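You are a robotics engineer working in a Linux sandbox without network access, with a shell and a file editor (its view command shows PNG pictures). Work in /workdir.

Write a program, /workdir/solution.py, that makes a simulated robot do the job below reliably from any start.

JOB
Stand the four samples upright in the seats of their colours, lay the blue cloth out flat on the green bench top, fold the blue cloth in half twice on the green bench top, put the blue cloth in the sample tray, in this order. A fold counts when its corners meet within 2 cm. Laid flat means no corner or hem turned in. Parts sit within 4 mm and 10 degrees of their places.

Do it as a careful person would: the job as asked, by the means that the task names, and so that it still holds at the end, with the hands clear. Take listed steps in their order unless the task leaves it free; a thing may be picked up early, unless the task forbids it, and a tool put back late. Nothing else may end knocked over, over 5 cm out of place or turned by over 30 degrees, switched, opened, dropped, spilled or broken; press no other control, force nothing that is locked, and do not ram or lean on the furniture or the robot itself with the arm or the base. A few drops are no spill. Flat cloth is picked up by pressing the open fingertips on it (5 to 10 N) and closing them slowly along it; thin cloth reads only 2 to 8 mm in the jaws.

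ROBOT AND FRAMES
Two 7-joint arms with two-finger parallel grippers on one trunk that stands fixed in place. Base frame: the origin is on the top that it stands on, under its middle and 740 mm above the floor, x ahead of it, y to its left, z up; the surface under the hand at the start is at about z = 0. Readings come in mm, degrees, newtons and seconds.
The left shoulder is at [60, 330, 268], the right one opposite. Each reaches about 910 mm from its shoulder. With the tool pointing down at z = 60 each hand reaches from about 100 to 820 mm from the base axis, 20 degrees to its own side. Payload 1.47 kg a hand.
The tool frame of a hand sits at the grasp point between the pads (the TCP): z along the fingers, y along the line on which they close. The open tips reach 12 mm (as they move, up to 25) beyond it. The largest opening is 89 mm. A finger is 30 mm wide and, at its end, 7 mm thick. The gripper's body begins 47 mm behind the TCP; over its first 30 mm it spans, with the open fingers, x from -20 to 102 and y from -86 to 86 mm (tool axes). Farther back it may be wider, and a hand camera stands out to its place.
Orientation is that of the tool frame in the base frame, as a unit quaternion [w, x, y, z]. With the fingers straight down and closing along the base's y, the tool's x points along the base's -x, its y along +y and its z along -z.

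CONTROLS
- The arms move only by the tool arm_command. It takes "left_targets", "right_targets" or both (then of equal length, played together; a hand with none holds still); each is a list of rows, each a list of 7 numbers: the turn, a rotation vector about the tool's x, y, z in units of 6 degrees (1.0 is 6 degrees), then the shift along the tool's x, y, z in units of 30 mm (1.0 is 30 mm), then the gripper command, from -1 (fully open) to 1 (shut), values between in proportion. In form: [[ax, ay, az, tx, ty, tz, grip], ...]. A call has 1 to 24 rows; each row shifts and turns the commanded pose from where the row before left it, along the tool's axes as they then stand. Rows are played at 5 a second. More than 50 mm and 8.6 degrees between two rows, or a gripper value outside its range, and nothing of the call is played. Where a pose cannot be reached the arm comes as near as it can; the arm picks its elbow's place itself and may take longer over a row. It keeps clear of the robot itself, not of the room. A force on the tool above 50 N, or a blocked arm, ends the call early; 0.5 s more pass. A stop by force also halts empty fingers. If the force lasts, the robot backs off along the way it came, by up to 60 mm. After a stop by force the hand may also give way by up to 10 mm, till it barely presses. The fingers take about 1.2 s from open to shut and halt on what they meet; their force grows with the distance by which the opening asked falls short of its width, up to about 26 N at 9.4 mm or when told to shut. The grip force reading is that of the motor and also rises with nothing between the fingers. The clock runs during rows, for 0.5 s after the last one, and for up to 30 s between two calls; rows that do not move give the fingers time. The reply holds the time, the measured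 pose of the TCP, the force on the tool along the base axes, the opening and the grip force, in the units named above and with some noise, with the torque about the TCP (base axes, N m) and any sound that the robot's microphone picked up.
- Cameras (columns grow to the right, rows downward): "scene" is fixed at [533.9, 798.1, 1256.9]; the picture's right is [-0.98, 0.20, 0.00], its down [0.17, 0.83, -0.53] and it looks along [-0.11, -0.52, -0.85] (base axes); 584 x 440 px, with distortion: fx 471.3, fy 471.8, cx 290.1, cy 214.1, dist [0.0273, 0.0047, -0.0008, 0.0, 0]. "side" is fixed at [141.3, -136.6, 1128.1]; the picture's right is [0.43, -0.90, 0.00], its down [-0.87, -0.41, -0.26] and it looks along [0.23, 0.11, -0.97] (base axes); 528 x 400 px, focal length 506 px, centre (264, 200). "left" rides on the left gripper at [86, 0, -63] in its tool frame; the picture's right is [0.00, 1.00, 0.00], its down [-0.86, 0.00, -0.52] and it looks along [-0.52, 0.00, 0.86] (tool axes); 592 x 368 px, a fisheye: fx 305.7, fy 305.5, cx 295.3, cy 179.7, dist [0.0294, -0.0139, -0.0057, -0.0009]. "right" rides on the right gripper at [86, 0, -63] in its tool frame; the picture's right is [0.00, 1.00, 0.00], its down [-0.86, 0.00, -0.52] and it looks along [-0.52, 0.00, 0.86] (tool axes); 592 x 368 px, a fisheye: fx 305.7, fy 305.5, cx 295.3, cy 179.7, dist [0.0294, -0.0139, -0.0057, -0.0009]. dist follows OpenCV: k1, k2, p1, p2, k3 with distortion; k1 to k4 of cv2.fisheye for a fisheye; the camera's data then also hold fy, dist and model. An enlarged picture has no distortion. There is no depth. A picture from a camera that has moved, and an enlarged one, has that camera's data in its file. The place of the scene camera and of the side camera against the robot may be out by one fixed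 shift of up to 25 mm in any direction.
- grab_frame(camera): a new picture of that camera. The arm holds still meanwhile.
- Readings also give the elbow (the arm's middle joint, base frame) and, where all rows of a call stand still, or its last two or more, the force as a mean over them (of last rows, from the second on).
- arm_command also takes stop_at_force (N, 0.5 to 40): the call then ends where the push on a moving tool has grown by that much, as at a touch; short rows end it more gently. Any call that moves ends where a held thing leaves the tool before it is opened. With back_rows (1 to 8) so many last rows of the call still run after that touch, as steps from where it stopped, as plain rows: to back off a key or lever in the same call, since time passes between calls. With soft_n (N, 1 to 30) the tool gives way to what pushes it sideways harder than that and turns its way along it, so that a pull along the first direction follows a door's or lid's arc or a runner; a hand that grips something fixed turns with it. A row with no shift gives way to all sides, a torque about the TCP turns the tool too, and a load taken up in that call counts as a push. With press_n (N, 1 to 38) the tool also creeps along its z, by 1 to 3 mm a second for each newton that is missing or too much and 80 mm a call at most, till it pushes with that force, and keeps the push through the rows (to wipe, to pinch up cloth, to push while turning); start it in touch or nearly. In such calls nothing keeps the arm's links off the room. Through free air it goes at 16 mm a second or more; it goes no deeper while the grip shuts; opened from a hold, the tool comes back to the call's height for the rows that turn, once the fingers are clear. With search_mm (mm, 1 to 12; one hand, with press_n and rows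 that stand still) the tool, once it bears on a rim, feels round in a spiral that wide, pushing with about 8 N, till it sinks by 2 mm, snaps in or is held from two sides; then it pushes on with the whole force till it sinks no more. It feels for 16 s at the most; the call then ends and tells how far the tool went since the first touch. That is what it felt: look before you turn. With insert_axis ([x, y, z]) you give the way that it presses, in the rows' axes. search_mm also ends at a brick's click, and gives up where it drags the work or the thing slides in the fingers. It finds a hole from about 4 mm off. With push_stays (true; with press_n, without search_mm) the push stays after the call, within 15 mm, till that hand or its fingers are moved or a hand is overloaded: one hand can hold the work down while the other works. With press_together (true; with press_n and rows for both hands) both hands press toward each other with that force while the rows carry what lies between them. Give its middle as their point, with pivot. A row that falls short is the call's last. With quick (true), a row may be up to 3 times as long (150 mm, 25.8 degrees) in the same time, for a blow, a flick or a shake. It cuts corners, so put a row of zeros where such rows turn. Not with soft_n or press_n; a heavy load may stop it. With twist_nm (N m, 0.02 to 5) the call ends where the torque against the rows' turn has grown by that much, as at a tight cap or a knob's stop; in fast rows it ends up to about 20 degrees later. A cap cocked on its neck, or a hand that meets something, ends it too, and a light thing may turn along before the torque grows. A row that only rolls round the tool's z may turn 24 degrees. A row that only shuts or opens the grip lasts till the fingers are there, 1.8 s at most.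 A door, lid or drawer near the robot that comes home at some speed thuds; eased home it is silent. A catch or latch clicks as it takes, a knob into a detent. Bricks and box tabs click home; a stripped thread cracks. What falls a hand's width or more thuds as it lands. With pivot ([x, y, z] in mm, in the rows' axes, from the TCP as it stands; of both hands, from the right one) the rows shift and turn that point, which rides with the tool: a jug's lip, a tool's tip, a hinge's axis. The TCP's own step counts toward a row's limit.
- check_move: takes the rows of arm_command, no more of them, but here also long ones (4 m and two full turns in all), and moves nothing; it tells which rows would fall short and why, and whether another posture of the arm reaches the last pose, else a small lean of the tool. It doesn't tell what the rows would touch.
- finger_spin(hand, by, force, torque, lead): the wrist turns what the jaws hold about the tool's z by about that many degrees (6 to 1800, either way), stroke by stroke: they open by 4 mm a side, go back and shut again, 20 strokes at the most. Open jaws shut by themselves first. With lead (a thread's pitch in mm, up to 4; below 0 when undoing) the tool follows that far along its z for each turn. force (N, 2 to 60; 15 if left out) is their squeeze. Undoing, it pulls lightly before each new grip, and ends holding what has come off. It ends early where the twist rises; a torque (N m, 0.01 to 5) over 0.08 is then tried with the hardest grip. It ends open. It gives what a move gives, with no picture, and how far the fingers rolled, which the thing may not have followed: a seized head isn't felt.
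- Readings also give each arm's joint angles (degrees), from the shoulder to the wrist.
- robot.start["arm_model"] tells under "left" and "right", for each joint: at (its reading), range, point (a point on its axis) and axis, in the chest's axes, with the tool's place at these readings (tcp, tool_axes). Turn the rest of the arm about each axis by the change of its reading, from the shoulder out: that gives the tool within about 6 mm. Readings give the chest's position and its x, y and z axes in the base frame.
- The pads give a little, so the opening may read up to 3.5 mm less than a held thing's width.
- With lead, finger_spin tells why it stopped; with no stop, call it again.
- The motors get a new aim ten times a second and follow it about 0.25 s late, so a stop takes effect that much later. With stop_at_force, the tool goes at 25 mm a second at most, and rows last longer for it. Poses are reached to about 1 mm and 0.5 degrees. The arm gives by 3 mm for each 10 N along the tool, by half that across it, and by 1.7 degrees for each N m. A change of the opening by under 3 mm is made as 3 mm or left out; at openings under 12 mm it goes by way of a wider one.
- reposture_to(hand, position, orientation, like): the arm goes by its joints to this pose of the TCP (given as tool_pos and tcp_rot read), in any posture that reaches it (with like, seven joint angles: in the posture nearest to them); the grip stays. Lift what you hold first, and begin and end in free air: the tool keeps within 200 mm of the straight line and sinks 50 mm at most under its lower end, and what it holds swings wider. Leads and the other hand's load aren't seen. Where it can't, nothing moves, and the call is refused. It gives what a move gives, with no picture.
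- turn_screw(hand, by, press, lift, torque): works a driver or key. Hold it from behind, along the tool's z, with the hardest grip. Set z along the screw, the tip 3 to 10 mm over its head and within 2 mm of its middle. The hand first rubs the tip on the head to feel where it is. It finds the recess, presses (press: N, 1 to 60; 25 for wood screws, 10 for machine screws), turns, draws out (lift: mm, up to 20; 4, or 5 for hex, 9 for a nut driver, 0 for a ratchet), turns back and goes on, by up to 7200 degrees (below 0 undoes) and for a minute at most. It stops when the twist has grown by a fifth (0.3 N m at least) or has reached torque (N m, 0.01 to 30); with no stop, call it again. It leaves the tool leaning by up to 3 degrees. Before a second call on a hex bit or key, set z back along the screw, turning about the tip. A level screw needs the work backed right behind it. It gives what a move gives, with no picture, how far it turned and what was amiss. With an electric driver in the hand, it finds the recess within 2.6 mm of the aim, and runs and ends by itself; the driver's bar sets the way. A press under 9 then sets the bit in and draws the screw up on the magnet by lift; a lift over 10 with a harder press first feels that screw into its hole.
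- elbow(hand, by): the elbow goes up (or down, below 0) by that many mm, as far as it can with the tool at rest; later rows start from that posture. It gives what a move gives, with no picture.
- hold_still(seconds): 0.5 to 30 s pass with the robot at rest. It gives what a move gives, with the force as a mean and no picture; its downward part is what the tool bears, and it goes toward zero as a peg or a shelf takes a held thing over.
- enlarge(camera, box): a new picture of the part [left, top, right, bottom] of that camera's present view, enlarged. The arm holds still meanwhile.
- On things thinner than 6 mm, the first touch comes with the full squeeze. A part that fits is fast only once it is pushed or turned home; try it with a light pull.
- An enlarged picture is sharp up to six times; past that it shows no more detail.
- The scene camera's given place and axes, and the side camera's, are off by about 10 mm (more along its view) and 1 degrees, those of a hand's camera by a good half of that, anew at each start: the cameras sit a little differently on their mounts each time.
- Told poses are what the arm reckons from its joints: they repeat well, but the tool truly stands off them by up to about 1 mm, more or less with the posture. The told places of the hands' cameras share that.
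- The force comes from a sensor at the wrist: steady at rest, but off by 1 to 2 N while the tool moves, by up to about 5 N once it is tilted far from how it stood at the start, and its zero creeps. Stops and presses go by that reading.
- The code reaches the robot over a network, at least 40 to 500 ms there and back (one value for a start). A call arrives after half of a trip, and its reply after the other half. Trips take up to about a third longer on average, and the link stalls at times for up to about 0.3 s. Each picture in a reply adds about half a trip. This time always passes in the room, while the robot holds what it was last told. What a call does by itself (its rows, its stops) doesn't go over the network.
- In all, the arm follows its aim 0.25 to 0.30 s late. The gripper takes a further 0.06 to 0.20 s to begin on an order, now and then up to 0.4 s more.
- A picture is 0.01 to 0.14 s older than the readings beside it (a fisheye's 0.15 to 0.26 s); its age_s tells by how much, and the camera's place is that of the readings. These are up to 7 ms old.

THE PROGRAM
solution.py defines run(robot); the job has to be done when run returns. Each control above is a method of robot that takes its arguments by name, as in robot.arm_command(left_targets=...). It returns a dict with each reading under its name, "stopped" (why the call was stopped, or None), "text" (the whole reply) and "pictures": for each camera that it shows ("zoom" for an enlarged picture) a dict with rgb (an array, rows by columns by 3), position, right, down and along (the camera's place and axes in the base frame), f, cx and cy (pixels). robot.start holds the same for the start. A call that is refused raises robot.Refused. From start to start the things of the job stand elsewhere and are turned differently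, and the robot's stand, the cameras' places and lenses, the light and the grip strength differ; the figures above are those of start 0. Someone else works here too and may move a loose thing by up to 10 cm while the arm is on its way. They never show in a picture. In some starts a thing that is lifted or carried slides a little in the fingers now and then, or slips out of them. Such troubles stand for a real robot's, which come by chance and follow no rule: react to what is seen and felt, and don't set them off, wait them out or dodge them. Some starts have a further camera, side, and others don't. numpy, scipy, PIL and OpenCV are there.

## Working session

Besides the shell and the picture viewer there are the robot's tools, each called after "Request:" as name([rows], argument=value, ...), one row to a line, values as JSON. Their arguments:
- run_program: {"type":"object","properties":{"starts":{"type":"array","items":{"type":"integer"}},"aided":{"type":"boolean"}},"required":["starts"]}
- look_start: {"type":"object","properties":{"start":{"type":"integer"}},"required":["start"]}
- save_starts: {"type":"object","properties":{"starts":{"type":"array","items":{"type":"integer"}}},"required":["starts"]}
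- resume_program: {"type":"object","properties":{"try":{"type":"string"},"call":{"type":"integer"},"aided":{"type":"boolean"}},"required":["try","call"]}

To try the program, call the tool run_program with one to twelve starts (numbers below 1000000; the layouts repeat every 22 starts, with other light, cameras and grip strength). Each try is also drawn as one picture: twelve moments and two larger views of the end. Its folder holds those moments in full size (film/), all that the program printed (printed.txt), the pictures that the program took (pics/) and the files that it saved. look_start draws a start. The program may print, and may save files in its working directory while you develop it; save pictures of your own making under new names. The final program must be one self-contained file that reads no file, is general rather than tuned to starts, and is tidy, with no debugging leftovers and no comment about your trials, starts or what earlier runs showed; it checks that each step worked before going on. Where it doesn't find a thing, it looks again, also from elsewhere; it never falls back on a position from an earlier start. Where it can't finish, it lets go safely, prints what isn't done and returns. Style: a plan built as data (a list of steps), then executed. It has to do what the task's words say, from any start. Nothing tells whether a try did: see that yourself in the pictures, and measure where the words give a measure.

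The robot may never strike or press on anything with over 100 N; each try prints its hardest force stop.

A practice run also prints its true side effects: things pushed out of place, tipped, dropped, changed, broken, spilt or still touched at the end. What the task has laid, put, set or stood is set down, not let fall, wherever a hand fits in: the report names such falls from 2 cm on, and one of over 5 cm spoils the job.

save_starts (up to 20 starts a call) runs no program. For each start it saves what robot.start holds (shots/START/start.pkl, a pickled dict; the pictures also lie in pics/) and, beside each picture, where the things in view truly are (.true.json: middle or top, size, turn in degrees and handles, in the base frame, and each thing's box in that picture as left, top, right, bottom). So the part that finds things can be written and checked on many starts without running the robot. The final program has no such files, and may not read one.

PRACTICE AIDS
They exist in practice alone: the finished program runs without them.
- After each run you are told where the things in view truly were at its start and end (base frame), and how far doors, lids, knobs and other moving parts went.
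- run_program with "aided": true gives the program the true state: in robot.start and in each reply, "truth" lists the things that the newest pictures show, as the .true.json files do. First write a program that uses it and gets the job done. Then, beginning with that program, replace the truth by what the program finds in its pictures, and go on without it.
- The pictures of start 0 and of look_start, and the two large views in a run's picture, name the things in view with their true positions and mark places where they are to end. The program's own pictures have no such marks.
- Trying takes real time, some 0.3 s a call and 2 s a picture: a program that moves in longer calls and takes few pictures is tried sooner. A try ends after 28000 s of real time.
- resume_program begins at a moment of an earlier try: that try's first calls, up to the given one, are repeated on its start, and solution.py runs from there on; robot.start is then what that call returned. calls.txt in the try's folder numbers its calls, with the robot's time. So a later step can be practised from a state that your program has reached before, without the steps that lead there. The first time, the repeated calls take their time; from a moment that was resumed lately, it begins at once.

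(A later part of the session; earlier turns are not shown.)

```bash
cd /workdir; mkdir -p dev v; python3 - <<'E'
import pickle,json,glob,cv2,numpy as np
for i in range(40):
    s=pickle.load(open(f'shots/{i}/start.pkl','rb'))
    T={}
    for f in glob.glob(f'shots/{i}/pics/*.true.json'):
        for t in json.load(open(f))['things']:
            T[t['name']+('_top' if 'top' in t else '')]=t
    print(i,list(s['pictures']),s['left_tool_pos'],s['right_tool_pos'],'scene',s['pictures']['scene']['position'],s['pictures']['scene']['rgb'].shape, s['pictures']['left']['rgb'].shape,s['pictures']['left'].get('model'))
    if i<24:
      for k,t in T.items():
        print('    ',k,{a:b for a,b in t.items() if a not in('name','box','corners','tilt')})
E
```

```text
0 ['scene', 'right', 'left', 'side'] [429.1, 318.1, 278.8] [486.8, -90.1, 258.9] scene [ 533.9  798.1 1256.9] (440, 584, 3) (368, 592, 3) fisheye
     green handle {'centre': [409.0, 406.0, 30.0], 'size': [28.0, 28.0, 52.0], 'yaw': -18.0, 'foot_top_z': [4.0, 56.0]}
     red runner {'centre': [374.0, 317.0, 20.0], 'size': [26.0, 26.0, 32.0], 'yaw': -18.0, 'foot_top_z': [4.0, 36.0]}
     brass ferrule {'centre': [287.0, 341.0, 27.0], 'size': [16.0, 16.0, 46.0], 'yaw': -18.0, 'foot_top_z': [4.0, 50.0]}
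     black end cap {'centre': [322.0, 429.0, 16.0], 'size': [26.0, 26.0, 23.0], 'yaw': -18.0, 'foot_top_z': [4.0, 27.0]}
     blue cloth {'centre': [226.0, -231.0, 23.0], 'top_z': 68.0, 'own_corners': [[221.0, -230.0, 1.0], [271.0, -331.0, 24.0], [280.0, -272.0, 63.0], [128.0, -118.0, 2.0]], 'lies_open': 0.22}
     green bench top_top {'top': [345.0, 95.0, 0.0], 'size': [1240.0, 790.0], 'yaw': -90.0}
     sample tray_top {'top': [352.0, 393.0, 4.0], 'size': [226.0, 266.0], 'yaw': -18.0}
     sample tray {'centre': [343.0, 365.0, 14.0], 'size': [232.0, 332.0, 27.0], 'yaw': -18.0, 'foot_top_z': [0.0, 27.0]}
1 ['scene', 'right', 'left', 'side'] [68.1, 730.3, 349.9] [389.7, 34.7, 340.7] scene [ 564.   709.9 1020.7] (440, 584, 3) (368, 592, 3) fisheye
     green handle {'centre': [107.0, 534.0, 30.0], 'size': [28.0, 28.0, 52.0], 'yaw': -170.0, 'foot_top_z': [4.0, 56.0]}
     red runner {'centre': [96.0, 629.0, 20.0], 'size': [26.0, 26.0, 32.0], 'yaw': -171.0, 'foot_top_z': [4.0, 36.0]}
     brass ferrule {'centre': [184.0, 648.0, 27.0], 'size': [16.0, 16.0, 46.0], 'yaw': -170.0, 'foot_top_z': [4.0, 50.0]}
     black end cap {'centre': [195.0, 554.0, 16.0], 'size': [26.0, 26.0, 23.0], 'yaw': -170.0, 'foot_top_z': [4.0, 27.0]}
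     blue cloth {'centre': [177.0, -124.0, 20.0], 'top_z': 61.0, 'own_corners': [[197.0, -102.0, 3.0], [241.0, -237.0, 3.0], [203.0, -192.0, 41.0], [73.0, 0.0, 1.0]], 'lies_open': 0.28}
     green bench top_top {'top': [345.0, 195.0, 0.0], 'size': [1240.0, 790.0], 'yaw': -90.0}
     sample tray_top {'top': [151.0, 572.0, 4.0], 'size': [226.0, 266.0], 'yaw': -170.0}
     sample tray {'centre': [146.0, 602.0, 14.0], 'size': [232.0, 332.0, 27.0], 'yaw': -170.0, 'foot_top_z': [0.0, 27.0]}
2 ['scene', 'right', 'left', 'side'] [68.6, 730.3, 277.6] [459.5, 56.4, 256.9] scene [-836.2   98.4 1028.2] (440, 584, 3) (368, 592, 3) fisheye
     green handle {'centre': [154.0, 689.0, 30.0], 'size': [28.0, 28.0, 52.0], 'yaw': 38.0, 'foot_top_z': [4.0, 56.0]}
     red runner {'centre': [209.0, 612.0, 20.0], 'size': [26.0, 26.0, 32.0], 'yaw': 38.0, 'foot_top_z': [4.0, 36.0]}
     brass ferrule {'centre': [141.0, 552.0, 27.0], 'size': [16.0, 16.0, 46.0], 'yaw': 38.0, 'foot_top_z': [4.0, 50.0]}
     black end cap {'centre': [86.0, 630.0, 16.0], 'size': [26.0, 26.0, 23.0], 'yaw': 38.0, 'foot_top_z': [4.0, 27.0]}
     blue cloth {'centre': [229.0, -89.0, 20.0], 'top_z': 63.0, 'own_corners': [[209.0, -85.0, 1.0], [250.0, -206.0, 5.0], [254.0, -166.0, 41.0], [125.0, 22.0, 2.0]], 'lies_open': 0.26}
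     green bench top_top {'top': [345.0, 245.0, 0.0], 'size': [1240.0, 790.0], 'yaw': -90.0}
     sample tray_top {'top': [133.0, 635.0, 4.0], 'size': [226.0, 266.0], 'yaw': 38.0}
     sample tray {'centre': [152.0, 611.0, 14.0], 'size': [232.0, 332.0, 27.0], 'yaw': 38.0, 'foot_top_z': [0.0, 27.0]}
3 ['scene', 'right', 'left', 'side'] [68.6, 730.4, 350.2] [462.3, 22.0, 265.5] scene [-831.1  107.2 1059.1] (440, 584, 3) (368, 592, 3) fisheye
     green handle {'centre': [58.0, 554.0, 30.0], 'size': [28.0, 28.0, 52.0], 'yaw': -161.0, 'foot_top_z': [4.0, 56.0]}
     red runner {'centre': [31.0, 646.0, 20.0], 'size': [26.0, 26.0, 32.0], 'yaw': -161.0, 'foot_top_z': [4.0, 36.0]}
     brass ferrule {'centre': [114.0, 680.0, 27.0], 'size': [16.0, 16.0, 46.0], 'yaw': -161.0, 'foot_top_z': [4.0, 50.0]}
     black end cap {'centre': [141.0, 589.0, 16.0], 'size': [26.0, 26.0, 23.0], 'yaw': -161.0, 'foot_top_z': [4.0, 27.0]}
     blue cloth {'centre': [171.0, -41.0, 23.0], 'top_z': 67.0, 'own_corners': [[192.0, -47.0, 9.0], [187.0, -146.0, 29.0], [211.0, -95.0, 53.0], [71.0, 73.0, 2.0]], 'lies_open': 0.23}
     green bench top_top {'top': [295.0, 245.0, 0.0], 'size': [1240.0, 790.0], 'yaw': -90.0}
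     sample tray_top {'top': [95.0, 599.0, 4.0], 'size': [226.0, 266.0], 'yaw': -161.0}
     sample tray {'centre': [85.0, 627.0, 14.0], 'size': [232.0, 332.0, 27.0], 'yaw': -161.0, 'foot_top_z': [0.0, 27.0]}
4 ['scene', 'right', 'left', 'side'] [68.2, 730.3, 344.6] [456.4, 77.5, 266.6] scene [-793.6  315.5 1085.1] (440, 584, 3) (368, 592, 3) fisheye
     green handle {'centre': [290.0, 652.0, 30.0], 'size': [28.0, 28.0, 52.0], 'yaw': -87.0, 'foot_top_z': [4.0, 56.0]}
     red runner {'centre': [195.0, 651.0, 20.0], 'size': [26.0, 26.0, 32.0], 'yaw': -87.0, 'foot_top_z': [4.0, 36.0]}
     brass ferrule {'centre': [184.0, 741.0, 27.0], 'size': [16.0, 16.0, 46.0], 'yaw': -87.0, 'foot_top_z': [4.0, 50.0]}
     black end cap {'centre': [280.0, 741.0, 16.0], 'size': [26.0, 26.0, 23.0], 'yaw': -87.0, 'foot_top_z': [4.0, 27.0]}
     blue cloth {'centre': [133.0, -165.0, 22.0], 'top_z': 66.0, 'own_corners': [[142.0, -166.0, 1.0], [189.0, -252.0, 28.0], [119.0, -257.0, 1.0], [19.0, -88.0, 1.0]], 'lies_open': 0.26}
     green bench top_top {'top': [295.0, 245.0, 0.0], 'size': [1240.0, 790.0], 'yaw': -90.0}
     sample tray_top {'top': [257.0, 700.0, 4.0], 'size': [226.0, 266.0], 'yaw': -87.0}
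     sample tray {'centre': [227.0, 698.0, 14.0], 'size': [232.0, 332.0, 27.0], 'yaw': -87.0, 'foot_top_z': [0.0, 27.0]}
5 ['scene', 'right', 'left', 'side'] [69.1, 730.5, 261.3] [461.9, 32.2, 251.5] scene [-925.1  243.4  862.9] (440, 584, 3) (368, 592, 3) fisheye
     green handle {'centre': [285.0, 641.0, 30.0], 'size': [28.0, 28.0, 52.0], 'yaw': -19.0, 'foot_top_z': [4.0, 56.0]}
     red runner {'centre': [249.0, 553.0, 20.0], 'size': [26.0, 26.0, 32.0], 'yaw': -19.0, 'foot_top_z': [4.0, 36.0]}
     brass ferrule {'centre': [163.0, 578.0, 27.0], 'size': [16.0, 16.0, 46.0], 'yaw': -19.0, 'foot_top_z': [4.0, 50.0]}
     black end cap {'centre': [198.0, 666.0, 16.0], 'size': [26.0, 26.0, 23.0], 'yaw': -19.0, 'foot_top_z': [4.0, 27.0]}
     blue cloth {'centre': [185.0, -172.0, 26.0], 'top_z': 67.0, 'own_corners': [[196.0, -171.0, 1.0], [189.0, -288.0, 7.0], [232.0, -222.0, 52.0], [94.0, -61.0, 2.0]], 'lies_open': 0.2}
     green bench top_top {'top': [345.0, 195.0, 0.0], 'size': [1240.0, 790.0], 'yaw': -90.0}
     sample tray_top {'top': [228.0, 629.0, 4.0], 'size': [226.0, 266.0], 'yaw': -19.0}
     sample tray {'centre': [218.0, 601.0, 14.0], 'size': [232.0, 332.0, 27.0], 'yaw': -19.0, 'foot_top_z': [0.0, 27.0]}
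6 ['scene', 'right', 'left', 'side'] [68.2, 730.4, 314.4] [461.9, 25.9, 289.2] scene [-593.1  420.9  725.2] (440, 584, 3) (368, 592, 3) fisheye
     green handle {'centre': [226.0, 604.0, 30.0], 'size': [28.0, 28.0, 52.0], 'yaw': -52.0, 'foot_top_z': [4.0, 56.0]}
     red runner {'centre': [148.0, 550.0, 20.0], 'size': [26.0, 26.0, 32.0], 'yaw': -53.0, 'foot_top_z': [4.0, 36.0]}
     brass ferrule {'centre': [89.0, 618.0, 27.0], 'size': [16.0, 16.0, 46.0], 'yaw': -52.0, 'foot_top_z': [4.0, 50.0]}
     black end cap {'centre': [167.0, 672.0, 16.0], 'size': [26.0, 26.0, 23.0], 'yaw': -52.0, 'foot_top_z': [4.0, 27.0]}
     blue cloth {'centre': [216.0, -97.0, 24.0], 'top_z': 67.0, 'own_corners': [[213.0, -100.0, 3.0], [248.0, -190.0, 25.0], [156.0, -162.0, 3.0], [126.0, 23.0, 2.0]], 'lies_open': 0.23}
     green bench top_top {'top': [345.0, 245.0, 0.0], 'size': [1240.0, 790.0], 'yaw': -90.0}
     sample tray_top {'top': [172.0, 625.0, 4.0], 'size': [226.0, 266.0], 'yaw': -52.0}
     sample tray {'centre': [148.0, 607.0, 14.0], 'size': [232.0, 332.0, 27.0], 'yaw': -52.0, 'foot_top_z': [0.0, 27.0]}
7 ['scene', 'right', 'left', 'side'] [68.1, 730.5, 341.1] [386.8, 58.3, 280.0] scene [-584.5  295.4  740.3] (440, 584, 3) (368, 592, 3) fisheye
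     green handle {'centre': [239.0, 626.0, 30.0], 'size': [28.0, 28.0, 52.0], 'yaw': -5.0, 'foot_top_z': [4.0, 56.0]}
     red runner {'centre': [226.0, 532.0, 20.0], 'size': [26.0, 26.0, 32.0], 'yaw': -5.0, 'foot_top_z': [4.0, 36.0]}
     brass ferrule {'centre': [136.0, 535.0, 27.0], 'size': [16.0, 16.0, 46.0], 'yaw': -5.0, 'foot_top_z': [4.0, 50.0]}
     black end cap {'centre': [149.0, 629.0, 16.0], 'size': [26.0, 26.0, 23.0], 'yaw': -5.0, 'foot_top_z': [4.0, 27.0]}
     blue cloth {'centre': [164.0, -154.0, 19.0], 'top_z': 53.0, 'own_corners': [[159.0, -167.0, 1.0], [194.0, -268.0, 13.0], [179.0, -233.0, 1.0], [24.0, -58.0, 1.0]], 'lies_open': 0.29}
     green bench top_top {'top': [345.0, 195.0, 0.0], 'size': [1240.0, 790.0], 'yaw': -90.0}
     sample tray_top {'top': [187.0, 601.0, 4.0], 'size': [226.0, 266.0], 'yaw': -5.0}
     sample tray {'centre': [184.0, 571.0, 14.0], 'size': [232.0, 332.0, 27.0], 'yaw': -5.0, 'foot_top_z': [0.0, 27.0]}
8 ['scene', 'right', 'left', 'side'] [68.8, 730.4, 319.5] [461.3, 40.6, 344.2] scene [-466.5  464.2  852.7] (440, 584, 3) (368, 592, 3) fisheye
     green handle {'centre': [222.0, 587.0, 30.0], 'size': [28.0, 28.0, 52.0], 'yaw': 97.0, 'foot_top_z': [4.0, 56.0]}
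     red runner {'centre': [317.0, 594.0, 20.0], 'size': [26.0, 26.0, 32.0], 'yaw': 97.0, 'foot_top_z': [4.0, 36.0]}
     brass ferrule {'centre': [333.0, 505.0, 27.0], 'size': [16.0, 16.0, 46.0], 'yaw': 97.0, 'foot_top_z': [4.0, 50.0]}
     black end cap {'centre': [238.0, 498.0, 16.0], 'size': [26.0, 26.0, 23.0], 'yaw': 97.0, 'foot_top_z': [4.0, 27.0]}
     blue cloth {'centre': [176.0, -153.0, 23.0], 'top_z': 70.0, 'own_corners': [[178.0, -164.0, 1.0], [222.0, -289.0, 3.0], [211.0, -192.0, 66.0], [114.0, -47.0, 1.0]], 'lies_open': 0.23}
     green bench top_top {'top': [345.0, 95.0, 0.0], 'size': [1240.0, 790.0], 'yaw': -90.0}
     sample tray_top {'top': [258.0, 541.0, 4.0], 'size': [226.0, 266.0], 'yaw': 97.0}
     sample tray {'centre': [288.0, 545.0, 14.0], 'size': [232.0, 332.0, 27.0], 'yaw': 97.0, 'foot_top_z': [0.0, 27.0]}
9 ['scene', 'right', 'left', 'side'] [68.4, 730.5, 343.2] [389.7, 32.3, 303.1] scene [-919.8  323.9  839.2] (440, 584, 3) (368, 592, 3) fisheye
     green handle {'centre': [267.0, 494.0, 30.0], 'size': [28.0, 28.0, 52.0], 'yaw': -99.0, 'foot_top_z': [4.0, 56.0]}
     red runner {'centre': [174.0, 514.0, 20.0], 'size': [26.0, 26.0, 32.0], 'yaw': -99.0, 'foot_top_z': [4.0, 36.0]}
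     brass ferrule {'centre': [183.0, 604.0, 27.0], 'size': [16.0, 16.0, 46.0], 'yaw': -99.0, 'foot_top_z': [4.0, 50.0]}
     black end cap {'centre': [276.0, 584.0, 16.0], 'size': [26.0, 26.0, 23.0], 'yaw': -99.0, 'foot_top_z': [4.0, 27.0]}
     blue cloth {'centre': [137.0, -79.0, 24.0], 'top_z': 66.0, 'own_corners': [[156.0, -78.0, 1.0], [148.0, -187.0, 31.0], [162.0, -126.0, 59.0], [86.0, 54.0, 2.0]], 'lies_open': 0.21}
     green bench top_top {'top': [295.0, 245.0, 0.0], 'size': [1240.0, 790.0], 'yaw': -90.0}
     sample tray_top {'top': [245.0, 548.0, 4.0], 'size': [226.0, 266.0], 'yaw': -99.0}
     sample tray {'centre': [215.0, 553.0, 14.0], 'size': [232.0, 332.0, 27.0], 'yaw': -99.0, 'foot_top_z': [0.0, 27.0]}
10 ['scene', 'right', 'left', 'side'] [67.9, 730.5, 280.3] [501.6, 31.4, 246.6] scene [-656.8  362.9 1136.3] (440, 584, 3) (368, 592, 3) fisheye
     green handle {'centre': [374.0, 457.0, 30.0], 'size': [28.0, 28.0, 52.0], 'yaw': -86.0, 'foot_top_z': [4.0, 56.0]}
     red runner {'centre': [279.0, 456.0, 20.0], 'size': [26.0, 26.0, 32.0], 'yaw': -86.0, 'foot_top_z': [4.0, 36.0]}
     brass ferrule {'centre': [268.0, 545.0, 27.0], 'size': [16.0, 16.0, 46.0], 'yaw': -86.0, 'foot_top_z': [4.0, 50.0]}
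     black end cap {'centre': [363.0, 547.0, 16.0], 'size': [26.0, 26.0, 23.0], 'yaw': -86.0, 'foot_top_z': [4.0, 27.0]}
     blue cloth {'centre': [178.0, -177.0, 21.0], 'top_z': 61.0, 'own_corners': [[189.0, -170.0, 4.0], [249.0, -283.0, 14.0], [209.0, -248.0, 37.0], [70.0, -134.0, 1.0]], 'lies_open': 0.23}
     green bench top_top {'top': [345.0, 195.0, 0.0], 'size': [1240.0, 790.0], 'yaw': -90.0}
     sample tray_top {'top': [341.0, 505.0, 4.0], 'size': [226.0, 266.0], 'yaw': -86.0}
     sample tray {'centre': [311.0, 503.0, 14.0], 'size': [232.0, 332.0, 27.0], 'yaw': -86.0, 'foot_top_z': [0.0, 27.0]}
11 ['scene', 'right', 'left', 'side'] [69.2, 729.7, 303.0] [387.8, 56.1, 331.0] scene [-507.6  545.7 1260.6] (440, 584, 3) (368, 592, 3) fisheye
     green handle {'centre': [219.0, 400.0, 30.0], 'size': [28.0, 28.0, 52.0], 'yaw': -175.0, 'foot_top_z': [4.0, 56.0]}
     red runner {'centre': [215.0, 495.0, 20.0], 'size': [26.0, 26.0, 32.0], 'yaw': -175.0, 'foot_top_z': [4.0, 36.0]}
     brass ferrule {'centre': [304.0, 508.0, 27.0], 'size': [16.0, 16.0, 46.0], 'yaw': -175.0, 'foot_top_z': [4.0, 50.0]}
     black end cap {'centre': [308.0, 413.0, 16.0], 'size': [26.0, 26.0, 23.0], 'yaw': -175.0, 'foot_top_z': [4.0, 27.0]}
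     blue cloth {'centre': [58.0, -173.0, 23.0], 'top_z': 65.0, 'own_corners': [[52.0, -179.0, 1.0], [114.0, -257.0, 28.0], [100.0, -235.0, 47.0], [-75.0, -101.0, 1.0]], 'lies_open': 0.24}
     green bench top_top {'top': [295.0, 145.0, 0.0], 'size': [1240.0, 790.0], 'yaw': -90.0}
     sample tray_top {'top': [266.0, 434.0, 4.0], 'size': [226.0, 266.0], 'yaw': -175.0}
     sample tray {'centre': [263.0, 464.0, 14.0], 'size': [232.0, 332.0, 27.0], 'yaw': -175.0, 'foot_top_z': [0.0, 27.0]}
12 ['scene', 'right', 'left', 'side'] [68.7, 730.3, 269.8] [456.0, 80.9, 286.2] scene [-1121.5   171.9  1268.6] (440, 584, 3) (368, 592, 3) fisheye
     green handle {'centre': [108.0, 588.0, 30.0], 'size': [28.0, 28.0, 52.0], 'yaw': 150.0, 'foot_top_z': [4.0, 56.0]}
     red runner {'centre': [159.0, 668.0, 20.0], 'size': [26.0, 26.0, 32.0], 'yaw': 150.0, 'foot_top_z': [4.0, 36.0]}
     brass ferrule {'centre': [240.0, 628.0, 27.0], 'size': [16.0, 16.0, 46.0], 'yaw': 150.0, 'foot_top_z': [4.0, 50.0]}
     black end cap {'centre': [188.0, 548.0, 16.0], 'size': [26.0, 26.0, 23.0], 'yaw': 150.0, 'foot_top_z': [4.0, 27.0]}
     blue cloth {'centre': [158.0, -163.0, 28.0], 'top_z': 79.0, 'own_corners': [[156.0, -145.0, 1.0], [218.0, -251.0, 25.0], [207.0, -181.0, 75.0], [34.0, -87.0, 2.0]], 'lies_open': 0.21}
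     green bench top_top {'top': [345.0, 245.0, 0.0], 'size': [1240.0, 790.0], 'yaw': -90.0}
     sample tray_top {'top': [166.0, 589.0, 4.0], 'size': [226.0, 266.0], 'yaw': 150.0}
     sample tray {'centre': [181.0, 615.0, 14.0], 'size': [232.0, 332.0, 27.0], 'yaw': 150.0, 'foot_top_z': [0.0, 27.0]}
13 ['scene', 'right', 'left', 'side'] [375.6, 519.1, 326.5] [385.2, 66.1, 325.4] scene [-557.4  831.9  966.3] (440, 584, 3) (368, 592, 3) fisheye
     green handle {'centre': [310.0, 473.0, 30.0], 'size': [28.0, 28.0, 52.0], 'yaw': -149.0, 'foot_top_z': [4.0, 56.0]}
     red runner {'centre': [265.0, 557.0, 20.0], 'size': [26.0, 26.0, 32.0], 'yaw': -149.0, 'foot_top_z': [4.0, 36.0]}
     brass ferrule {'centre': [339.0, 608.0, 27.0], 'size': [16.0, 16.0, 46.0], 'yaw': -149.0, 'foot_top_z': [4.0, 50.0]}
     black end cap {'centre': [384.0, 524.0, 16.0], 'size': [26.0, 26.0, 23.0], 'yaw': -149.0, 'foot_top_z': [4.0, 27.0]}
     blue cloth {'centre': [170.0, -116.0, 23.0], 'top_z': 66.0, 'own_corners': [[173.0, -118.0, 3.0], [187.0, -223.0, 27.0], [123.0, -208.0, 1.0], [81.0, 0.0, 2.0]], 'lies_open': 0.24}
     green bench top_top {'top': [345.0, 195.0, 0.0], 'size': [1240.0, 790.0], 'yaw': -90.0}
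     sample tray_top {'top': [337.0, 525.0, 4.0], 'size': [226.0, 266.0], 'yaw': -149.0}
     sample tray {'centre': [321.0, 551.0, 14.0], 'size': [232.0, 332.0, 27.0], 'yaw': -149.0, 'foot_top_z': [0.0, 27.0]}
14 ['scene', 'right', 'left', 'side'] [68.6, 730.7, 262.8] [387.8, 54.9, 292.1] scene [-514.7  206.4  780.7] (440, 584, 3) (368, 592, 3) fisheye
     green handle {'centre': [334.0, 619.0, 30.0], 'size': [28.0, 28.0, 52.0], 'yaw': 24.0, 'foot_top_z': [4.0, 56.0]}
     red runner {'centre': [367.0, 530.0, 20.0], 'size': [26.0, 26.0, 32.0], 'yaw': 24.0, 'foot_top_z': [4.0, 36.0]}
     brass ferrule {'centre': [287.0, 489.0, 27.0], 'size': [16.0, 16.0, 46.0], 'yaw': 24.0, 'foot_top_z': [4.0, 50.0]}
     black end cap {'centre': [253.0, 578.0, 16.0], 'size': [26.0, 26.0, 23.0], 'yaw': 24.0, 'foot_top_z': [4.0, 27.0]}
     blue cloth {'centre': [225.0, -184.0, 23.0], 'top_z': 87.0, 'own_corners': [[232.0, -188.0, 6.0], [301.0, -265.0, 18.0], [259.0, -192.0, 87.0], [94.0, -106.0, 1.0]], 'lies_open': 0.23}
     green bench top_top {'top': [345.0, 195.0, 0.0], 'size': [1240.0, 790.0], 'yaw': -90.0}
     sample tray_top {'top': [300.0, 571.0, 4.0], 'size': [226.0, 266.0], 'yaw': 24.0}
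     sample tray {'centre': [312.0, 544.0, 14.0], 'size': [232.0, 332.0, 27.0], 'yaw': 24.0, 'foot_top_z': [0.0, 27.0]}
15 ['scene', 'right', 'left', 'side'] [347.1, 451.7, 272.3] [462.4, 22.1, 338.9] scene [-124.5  445.   975.2] (440, 584, 3) (368, 592, 3) fisheye
     green handle {'centre': [333.0, 490.0, 30.0], 'size': [28.0, 28.0, 52.0], 'yaw': 34.0, 'foot_top_z': [4.0, 56.0]}
     red runner {'centre': [383.0, 409.0, 20.0], 'size': [26.0, 26.0, 32.0], 'yaw': 34.0, 'foot_top_z': [4.0, 36.0]}
     brass ferrule {'centre': [311.0, 354.0, 27.0], 'size': [16.0, 16.0, 46.0], 'yaw': 34.0, 'foot_top_z': [4.0, 50.0]}
     black end cap {'centre': [262.0, 435.0, 16.0], 'size': [26.0, 26.0, 23.0], 'yaw': 34.0, 'foot_top_z': [4.0, 27.0]}
     blue cloth {'centre': [240.0, -212.0, 24.0], 'top_z': 70.0, 'own_corners': [[223.0, -228.0, 4.0], [270.0, -317.0, 27.0], [287.0, -246.0, 43.0], [133.0, -110.0, 2.0]], 'lies_open': 0.22}
     green bench top_top {'top': [345.0, 145.0, 0.0], 'size': [1240.0, 790.0], 'yaw': -90.0}
     sample tray_top {'top': [309.0, 437.0, 4.0], 'size': [226.0, 266.0], 'yaw': 34.0}
     sample tray {'centre': [326.0, 412.0, 14.0], 'size': [232.0, 332.0, 27.0], 'yaw': 34.0, 'foot_top_z': [0.0, 27.0]}
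16 ['scene', 'right', 'left', 'side'] [68.4, 730.5, 350.3] [457.3, 70.5, 263.5] scene [-619.4  233.8  759.4] (440, 584, 3) (368, 592, 3) fisheye
     green handle {'centre': [92.0, 682.0, 30.0], 'size': [28.0, 28.0, 52.0], 'yaw': 107.0, 'foot_top_z': [4.0, 56.0]}
     red runner {'centre': [184.0, 705.0, 20.0], 'size': [26.0, 26.0, 32.0], 'yaw': 107.0, 'foot_top_z': [4.0, 36.0]}
     brass ferrule {'centre': [215.0, 621.0, 27.0], 'size': [16.0, 16.0, 46.0], 'yaw': 107.0, 'foot_top_z': [4.0, 50.0]}
     black end cap {'centre': [123.0, 597.0, 16.0], 'size': [26.0, 26.0, 23.0], 'yaw': 107.0, 'foot_top_z': [4.0, 27.0]}
     blue cloth {'centre': [183.0, -162.0, 22.0], 'top_z': 62.0, 'own_corners': [[167.0, -187.0, 1.0], [266.0, -264.0, 14.0], [246.0, -202.0, 54.0], [48.0, -87.0, 2.0]], 'lies_open': 0.22}
     green bench top_top {'top': [345.0, 195.0, 0.0], 'size': [1240.0, 790.0], 'yaw': -90.0}
     sample tray_top {'top': [135.0, 643.0, 4.0], 'size': [226.0, 266.0], 'yaw': 107.0}
     sample tray {'centre': [164.0, 652.0, 14.0], 'size': [232.0, 332.0, 27.0], 'yaw': 107.0, 'foot_top_z': [0.0, 27.0]}
17 ['scene', 'right', 'left', 'side'] [392.2, 506.6, 310.2] [459.6, 49.6, 263.9] scene [-260.8  612.2 1251.8] (440, 584, 3) (368, 592, 3) fisheye
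     green handle {'centre': [414.0, 417.0, 30.0], 'size': [28.0, 28.0, 52.0], 'yaw': -75.0, 'foot_top_z': [4.0, 56.0]}
     red runner {'centre': [320.0, 398.0, 20.0], 'size': [26.0, 26.0, 32.0], 'yaw': -76.0, 'foot_top_z': [4.0, 36.0]}
     brass ferrule {'centre': [293.0, 484.0, 27.0], 'size': [16.0, 16.0, 46.0], 'yaw': -75.0, 'foot_top_z': [4.0, 50.0]}
     black end cap {'centre': [386.0, 503.0, 16.0], 'size': [26.0, 26.0, 23.0], 'yaw': -75.0, 'foot_top_z': [4.0, 27.0]}
     blue cloth {'centre': [185.0, -157.0, 23.0], 'top_z': 66.0, 'own_corners': [[192.0, -152.0, 1.0], [260.0, -250.0, 26.0], [202.0, -231.0, 47.0], [85.0, -96.0, 1.0]], 'lies_open': 0.23}
     green bench top_top {'top': [345.0, 195.0, 0.0], 'size': [1240.0, 790.0], 'yaw': -90.0}
     sample tray_top {'top': [372.0, 458.0, 4.0], 'size': [226.0, 266.0], 'yaw': -75.0}
     sample tray {'centre': [343.0, 450.0, 14.0], 'size': [232.0, 332.0, 27.0], 'yaw': -75.0, 'foot_top_z': [0.0, 27.0]}
18 ['scene', 'right', 'left', 'side'] [68.4, 730.5, 350.0] [456.3, 76.4, 250.0] scene [-599.3  280.2  697.5] (440, 584, 3) (368, 592, 3) fisheye
     green handle {'centre': [269.0, 638.0, 30.0], 'size': [28.0, 28.0, 52.0], 'yaw': -8.0, 'foot_top_z': [4.0, 56.0]}
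     red runner {'centre': [251.0, 544.0, 20.0], 'size': [26.0, 26.0, 32.0], 'yaw': -8.0, 'foot_top_z': [4.0, 36.0]}
     brass ferrule {'centre': [161.0, 552.0, 27.0], 'size': [16.0, 16.0, 46.0], 'yaw': -8.0, 'foot_top_z': [4.0, 50.0]}
     black end cap {'centre': [179.0, 645.0, 16.0], 'size': [26.0, 26.0, 23.0], 'yaw': -8.0, 'foot_top_z': [4.0, 27.0]}
     blue cloth {'centre': [184.0, -102.0, 25.0], 'top_z': 69.0, 'own_corners': [[182.0, -102.0, 1.0], [248.0, -196.0, 28.0], [190.0, -179.0, 30.0], [68.0, -38.0, 1.0]], 'lies_open': 0.24}
     green bench top_top {'top': [345.0, 195.0, 0.0], 'size': [1240.0, 790.0], 'yaw': -90.0}
     sample tray_top {'top': [215.0, 615.0, 4.0], 'size': [226.0, 266.0], 'yaw': -8.0}
     sample tray {'centre': [211.0, 585.0, 14.0], 'size': [232.0, 332.0, 27.0], 'yaw': -8.0, 'foot_top_z': [0.0, 27.0]}
19 ['scene', 'right', 'left', 'side'] [68.5, 730.8, 350.8] [536.6, 0.3, 263.8] scene [-576.1  106.   743.8] (440, 584, 3) (368, 592, 3) fisheye
     green handle {'centre': [186.0, 580.0, 30.0], 'size': [28.0, 28.0, 52.0], 'yaw': 140.0, 'foot_top_z': [4.0, 56.0]}
     red runner {'centre': [251.0, 650.0, 20.0], 'size': [26.0, 26.0, 32.0], 'yaw': 140.0, 'foot_top_z': [4.0, 36.0]}
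     brass ferrule {'centre': [324.0, 596.0, 27.0], 'size': [16.0, 16.0, 46.0], 'yaw': 140.0, 'foot_top_z': [4.0, 50.0]}
     black end cap {'centre': [258.0, 526.0, 16.0], 'size': [26.0, 26.0, 23.0], 'yaw': 140.0, 'foot_top_z': [4.0, 27.0]}
     blue cloth {'centre': [175.0, -65.0, 23.0], 'top_z': 66.0, 'own_corners': [[181.0, -64.0, 8.0], [203.0, -171.0, 29.0], [203.0, -117.0, 65.0], [88.0, 64.0, 1.0]], 'lies_open': 0.22}
     green bench top_top {'top': [345.0, 195.0, 0.0], 'size': [1240.0, 790.0], 'yaw': -90.0}
     sample tray_top {'top': [244.0, 571.0, 4.0], 'size': [226.0, 266.0], 'yaw': 140.0}
     sample tray {'centre': [263.0, 594.0, 14.0], 'size': [232.0, 332.0, 27.0], 'yaw': 140.0, 'foot_top_z': [0.0, 27.0]}
20 ['scene', 'right', 'left', 'side'] [397.0, 305.8, 266.8] [462.9, 5.0, 314.2] scene [157.1 659.9 930. ] (440, 584, 3) (368, 592, 3) fisheye
     green handle {'centre': [385.0, 370.0, 30.0], 'size': [28.0, 28.0, 52.0], 'yaw': -76.0, 'foot_top_z': [4.0, 56.0]}
     red runner {'centre': [292.0, 351.0, 20.0], 'size': [26.0, 26.0, 32.0], 'yaw': -76.0, 'foot_top_z': [4.0, 36.0]}
     brass ferrule {'centre': [265.0, 437.0, 27.0], 'size': [16.0, 16.0, 46.0], 'yaw': -76.0, 'foot_top_z': [4.0, 50.0]}
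     black end cap {'centre': [358.0, 456.0, 16.0], 'size': [26.0, 26.0, 23.0], 'yaw': -76.0, 'foot_top_z': [4.0, 27.0]}
     blue cloth {'centre': [174.0, -207.0, 25.0], 'top_z': 85.0, 'own_corners': [[166.0, -215.0, 1.0], [244.0, -291.0, 18.0], [228.0, -221.0, 85.0], [31.0, -154.0, 1.0]], 'lies_open': 0.22}
     green bench top_top {'top': [345.0, 95.0, 0.0], 'size': [1240.0, 790.0], 'yaw': -90.0}
     sample tray_top {'top': [344.0, 411.0, 4.0], 'size': [226.0, 266.0], 'yaw': -76.0}
     sample tray {'centre': [315.0, 404.0, 14.0], 'size': [232.0, 332.0, 27.0], 'yaw': -76.0, 'foot_top_z': [0.0, 27.0]}
21 ['scene', 'right', 'left', 'side'] [414.3, 388.8, 278.8] [463.3, -3.7, 265.9] scene [ 305.7 -810.5  654.1] (440, 584, 3) (368, 592, 3) fisheye
     green handle {'centre': [241.0, 446.0, 30.0], 'size': [28.0, 28.0, 52.0], 'yaw': 135.0, 'foot_top_z': [4.0, 56.0]}
     red runner {'centre': [312.0, 510.0, 20.0], 'size': [26.0, 26.0, 32.0], 'yaw': 135.0, 'foot_top_z': [4.0, 36.0]}
     brass ferrule {'centre': [379.0, 450.0, 27.0], 'size': [16.0, 16.0, 46.0], 'yaw': 135.0, 'foot_top_z': [4.0, 50.0]}
     black end cap {'centre': [309.0, 386.0, 16.0], 'size': [26.0, 26.0, 23.0], 'yaw': 135.0, 'foot_top_z': [4.0, 27.0]}
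     blue cloth {'centre': [185.0, -211.0, 24.0], 'top_z': 73.0, 'own_corners': [[196.0, -216.0, 6.0], [215.0, -322.0, 15.0], [186.0, -304.0, 19.0], [61.0, -114.0, 2.0]], 'lies_open': 0.26}
     green bench top_top {'top': [345.0, 95.0, 0.0], 'size': [1240.0, 790.0], 'yaw': -90.0}
     sample tray_top {'top': [298.0, 432.0, 4.0], 'size': [226.0, 266.0], 'yaw': 135.0}
     sample tray {'centre': [319.0, 453.0, 14.0], 'size': [232.0, 332.0, 27.0], 'yaw': 135.0, 'foot_top_z': [0.0, 27.0]}
22 ['scene', 'right', 'left', 'side'] [377.6, 266.9, 350.3] [462.1, -23.3, 255.3] scene [ 292.1 -751.1  754.4] (440, 584, 3) (368, 592, 3) fisheye
     green handle {'centre': [409.0, 406.0, 30.0], 'size': [28.0, 28.0, 52.0], 'yaw': -18.0, 'foot_top_z': [4.0, 56.0]}
     red runner {'centre': [374.0, 317.0, 20.0], 'size': [26.0, 26.0, 32.0], 'yaw': -18.0, 'foot_top_z': [4.0, 36.0]}
     brass ferrule {'centre': [287.0, 341.0, 27.0], 'size': [16.0, 16.0, 46.0], 'yaw': -18.0, 'foot_top_z': [4.0, 50.0]}
     black end cap {'centre': [322.0, 429.0, 16.0], 'size': [26.0, 26.0, 23.0], 'yaw': -18.0, 'foot_top_z': [4.0, 27.0]}
     blue cloth {'centre': [226.0, -231.0, 23.0], 'top_z': 68.0, 'own_corners': [[221.0, -230.0, 1.0], [271.0, -331.0, 24.0], [280.0, -272.0, 63.0], [128.0, -118.0, 2.0]], 'lies_open': 0.22}
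     green bench top_top {'top': [345.0, 95.0, 0.0], 'size': [1240.0, 790.0], 'yaw': -90.0}
     sample tray_top {'top': [352.0, 393.0, 4.0], 'size': [226.0, 266.0], 'yaw': -18.0}
     sample tray {'centre': [343.0, 365.0, 14.0], 'size': [232.0, 332.0, 27.0], 'yaw': -18.0, 'foot_top_z': [0.0, 27.0]}
23 ['scene', 'right', 'left', 'side'] [68.6, 730.6, 314.4] [461.9, 24.2, 300.6] scene [-391.5  245.1  977.4] (440, 584, 3) (368, 592, 3) fisheye
     green handle {'centre': [107.0, 534.0, 30.0], 'size': [28.0, 28.0, 52.0], 'yaw': -170.0, 'foot_top_z': [4.0, 56.0]}
     red runner {'centre': [96.0, 629.0, 20.0], 'size': [26.0, 26.0, 32.0], 'yaw': -171.0, 'foot_top_z': [4.0, 36.0]}
     brass ferrule {'centre': [184.0, 648.0, 27.0], 'size': [16.0, 16.0, 46.0], 'yaw': -170.0, 'foot_top_z': [4.0, 50.0]}
     black end cap {'centre': [195.0, 554.0, 16.0], 'size': [26.0, 26.0, 23.0], 'yaw': -170.0, 'foot_top_z': [4.0, 27.0]}
     blue cloth {'centre': [177.0, -124.0, 20.0], 'top_z': 61.0, 'own_corners': [[197.0, -102.0, 3.0], [241.0, -237.0, 3.0], [203.0, -192.0, 41.0], [73.0, 0.0, 1.0]], 'lies_open': 0.28}
     green bench top_top {'top': [345.0, 195.0, 0.0], 'size': [1240.0, 790.0], 'yaw': -90.0}
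     sample tray_top {'top': [151.0, 572.0, 4.0], 'size': [226.0, 266.0], 'yaw': -170.0}
     sample tray {'centre': [146.0, 602.0, 14.0], 'size': [232.0, 332.0, 27.0], 'yaw': -170.0, 'foot_top_z': [0.0, 27.0]}
24 ['scene', 'right', 'left', 'side'] [67.6, 730.8, 266.4] [454.8, 89.2, 269.8] scene [-746.3   76.1 1131.6] (440, 584, 3) (368, 592, 3) fisheye
25 ['scene', 'right', 'left', 'side'] [68.4, 730.4, 244.8] [462.6, 19.1, 295.0] scene [-467.   557.5  838.8] (440, 584, 3) (368, 592, 3) fisheye
26 ['scene', 'right', 'left', 'side'] [68.4, 731.0, 315.4] [390.4, 30.4, 281.2] scene [-588.9  317.8 1281.9] (440, 584, 3) (368, 592, 3) fisheye
27 ['scene', 'right', 'left', 'side'] [67.6, 730.6, 345.7] [493.6, 11.7, 322.7] scene [-309.5  303.2 1030.2] (440, 584, 3) (368, 592, 3) fisheye
28 ['scene', 'right', 'left', 'side'] [68.6, 730.3, 301.6] [458.5, 63.3, 256.0] scene [-564.1  466.1  749.9] (440, 584, 3) (368, 592, 3) fisheye
29 ['scene', 'right', 'left', 'side'] [68.2, 730.5, 350.2] [463.2, 5.4, 261.9] scene [-844.7  182.   999.3] (440, 584, 3) (368, 592, 3) fisheye
30 ['scene', 'right', 'left', 'side'] [67.9, 730.6, 334.4] [461.5, 35.8, 348.3] scene [-393.1  546.4  890.2] (440, 584, 3) (368, 592, 3) fisheye
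31 ['scene', 'right', 'left', 'side'] [68.3, 730.3, 350.4] [388.0, 50.7, 328.6] scene [ 308.2 1064.6  691.3] (440, 584, 3) (368, 592, 3) fisheye
32 ['scene', 'right', 'left', 'side'] [67.8, 730.2, 349.7] [459.9, 53.6, 257.1] scene [ 407.2 -731.5  702. ] (440, 584, 3) (368, 592, 3) fisheye
33 ['scene', 'right', 'left', 'side'] [68.5, 730.7, 248.4] [453.9, 89.8, 299.1] scene [-552.   479.1  705.7] (440, 584, 3) (368, 592, 3) fisheye
34 ['scene', 'right', 'left', 'side'] [68.4, 730.6, 338.7] [384.7, 72.9, 329.3] scene [448.9 920.  870.9] (440, 584, 3) (368, 592, 3) fisheye
35 ['scene', 'right', 'left', 'side'] [67.9, 730.5, 338.7] [462.6, 13.2, 332.3] scene [-474.2  459.6  794.3] (440, 584, 3) (368, 592, 3) fisheye
36 ['scene', 'right', 'left', 'side'] [68.2, 730.2, 278.5] [388.9, 47.5, 322.6] scene [-449.  380.  835.] (440, 584, 3) (368, 592, 3) fisheye
37 ['scene', 'right', 'left', 'side'] [217.1, 698.3, 343.2] [496.5, -11.8, 252.0] scene [ 318.2 -694.8  735.1] (440, 584, 3) (368, 592, 3) fisheye
38 ['scene', 'right', 'left', 'side'] [68.4, 730.4, 260.3] [462.6, 12.1, 269.8] scene [-1228.6   299.3  1192.8] (440, 584, 3) (368, 592, 3) fisheye
39 ['scene', 'right', 'left', 'side'] [421.6, 514.8, 335.6] [459.9, 54.1, 251.5] scene [ 455.1 -713.2  659.4] (440, 584, 3) (368, 592, 3) fisheye
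```

```bash
cd /workdir; mkdir -p dev v; python3 - <<'E'
import pickle,json,glob,cv2,numpy as np
for g in range(2):
    ims=[]
    for i in range(g*12,g*12+12):
        s=pickle.load(open(f'shots/{i}/start.pkl','rb'))
        im=cv2.resize(s['pictures']['scene']['rgb'][:,:,::-1],(500,376),interpolation=cv2.INTER_AREA)
        cv2.putText(im,str(i),(5,25),0,0.8,(0,0,255),2)
        ims.append(im)
    cv2.imwrite(f'v/sc{g}.png',np.vstack([np.hstack(ims[r*4:r*4+4]) for r in range(3)]))
E
```

```text
(no output)
```

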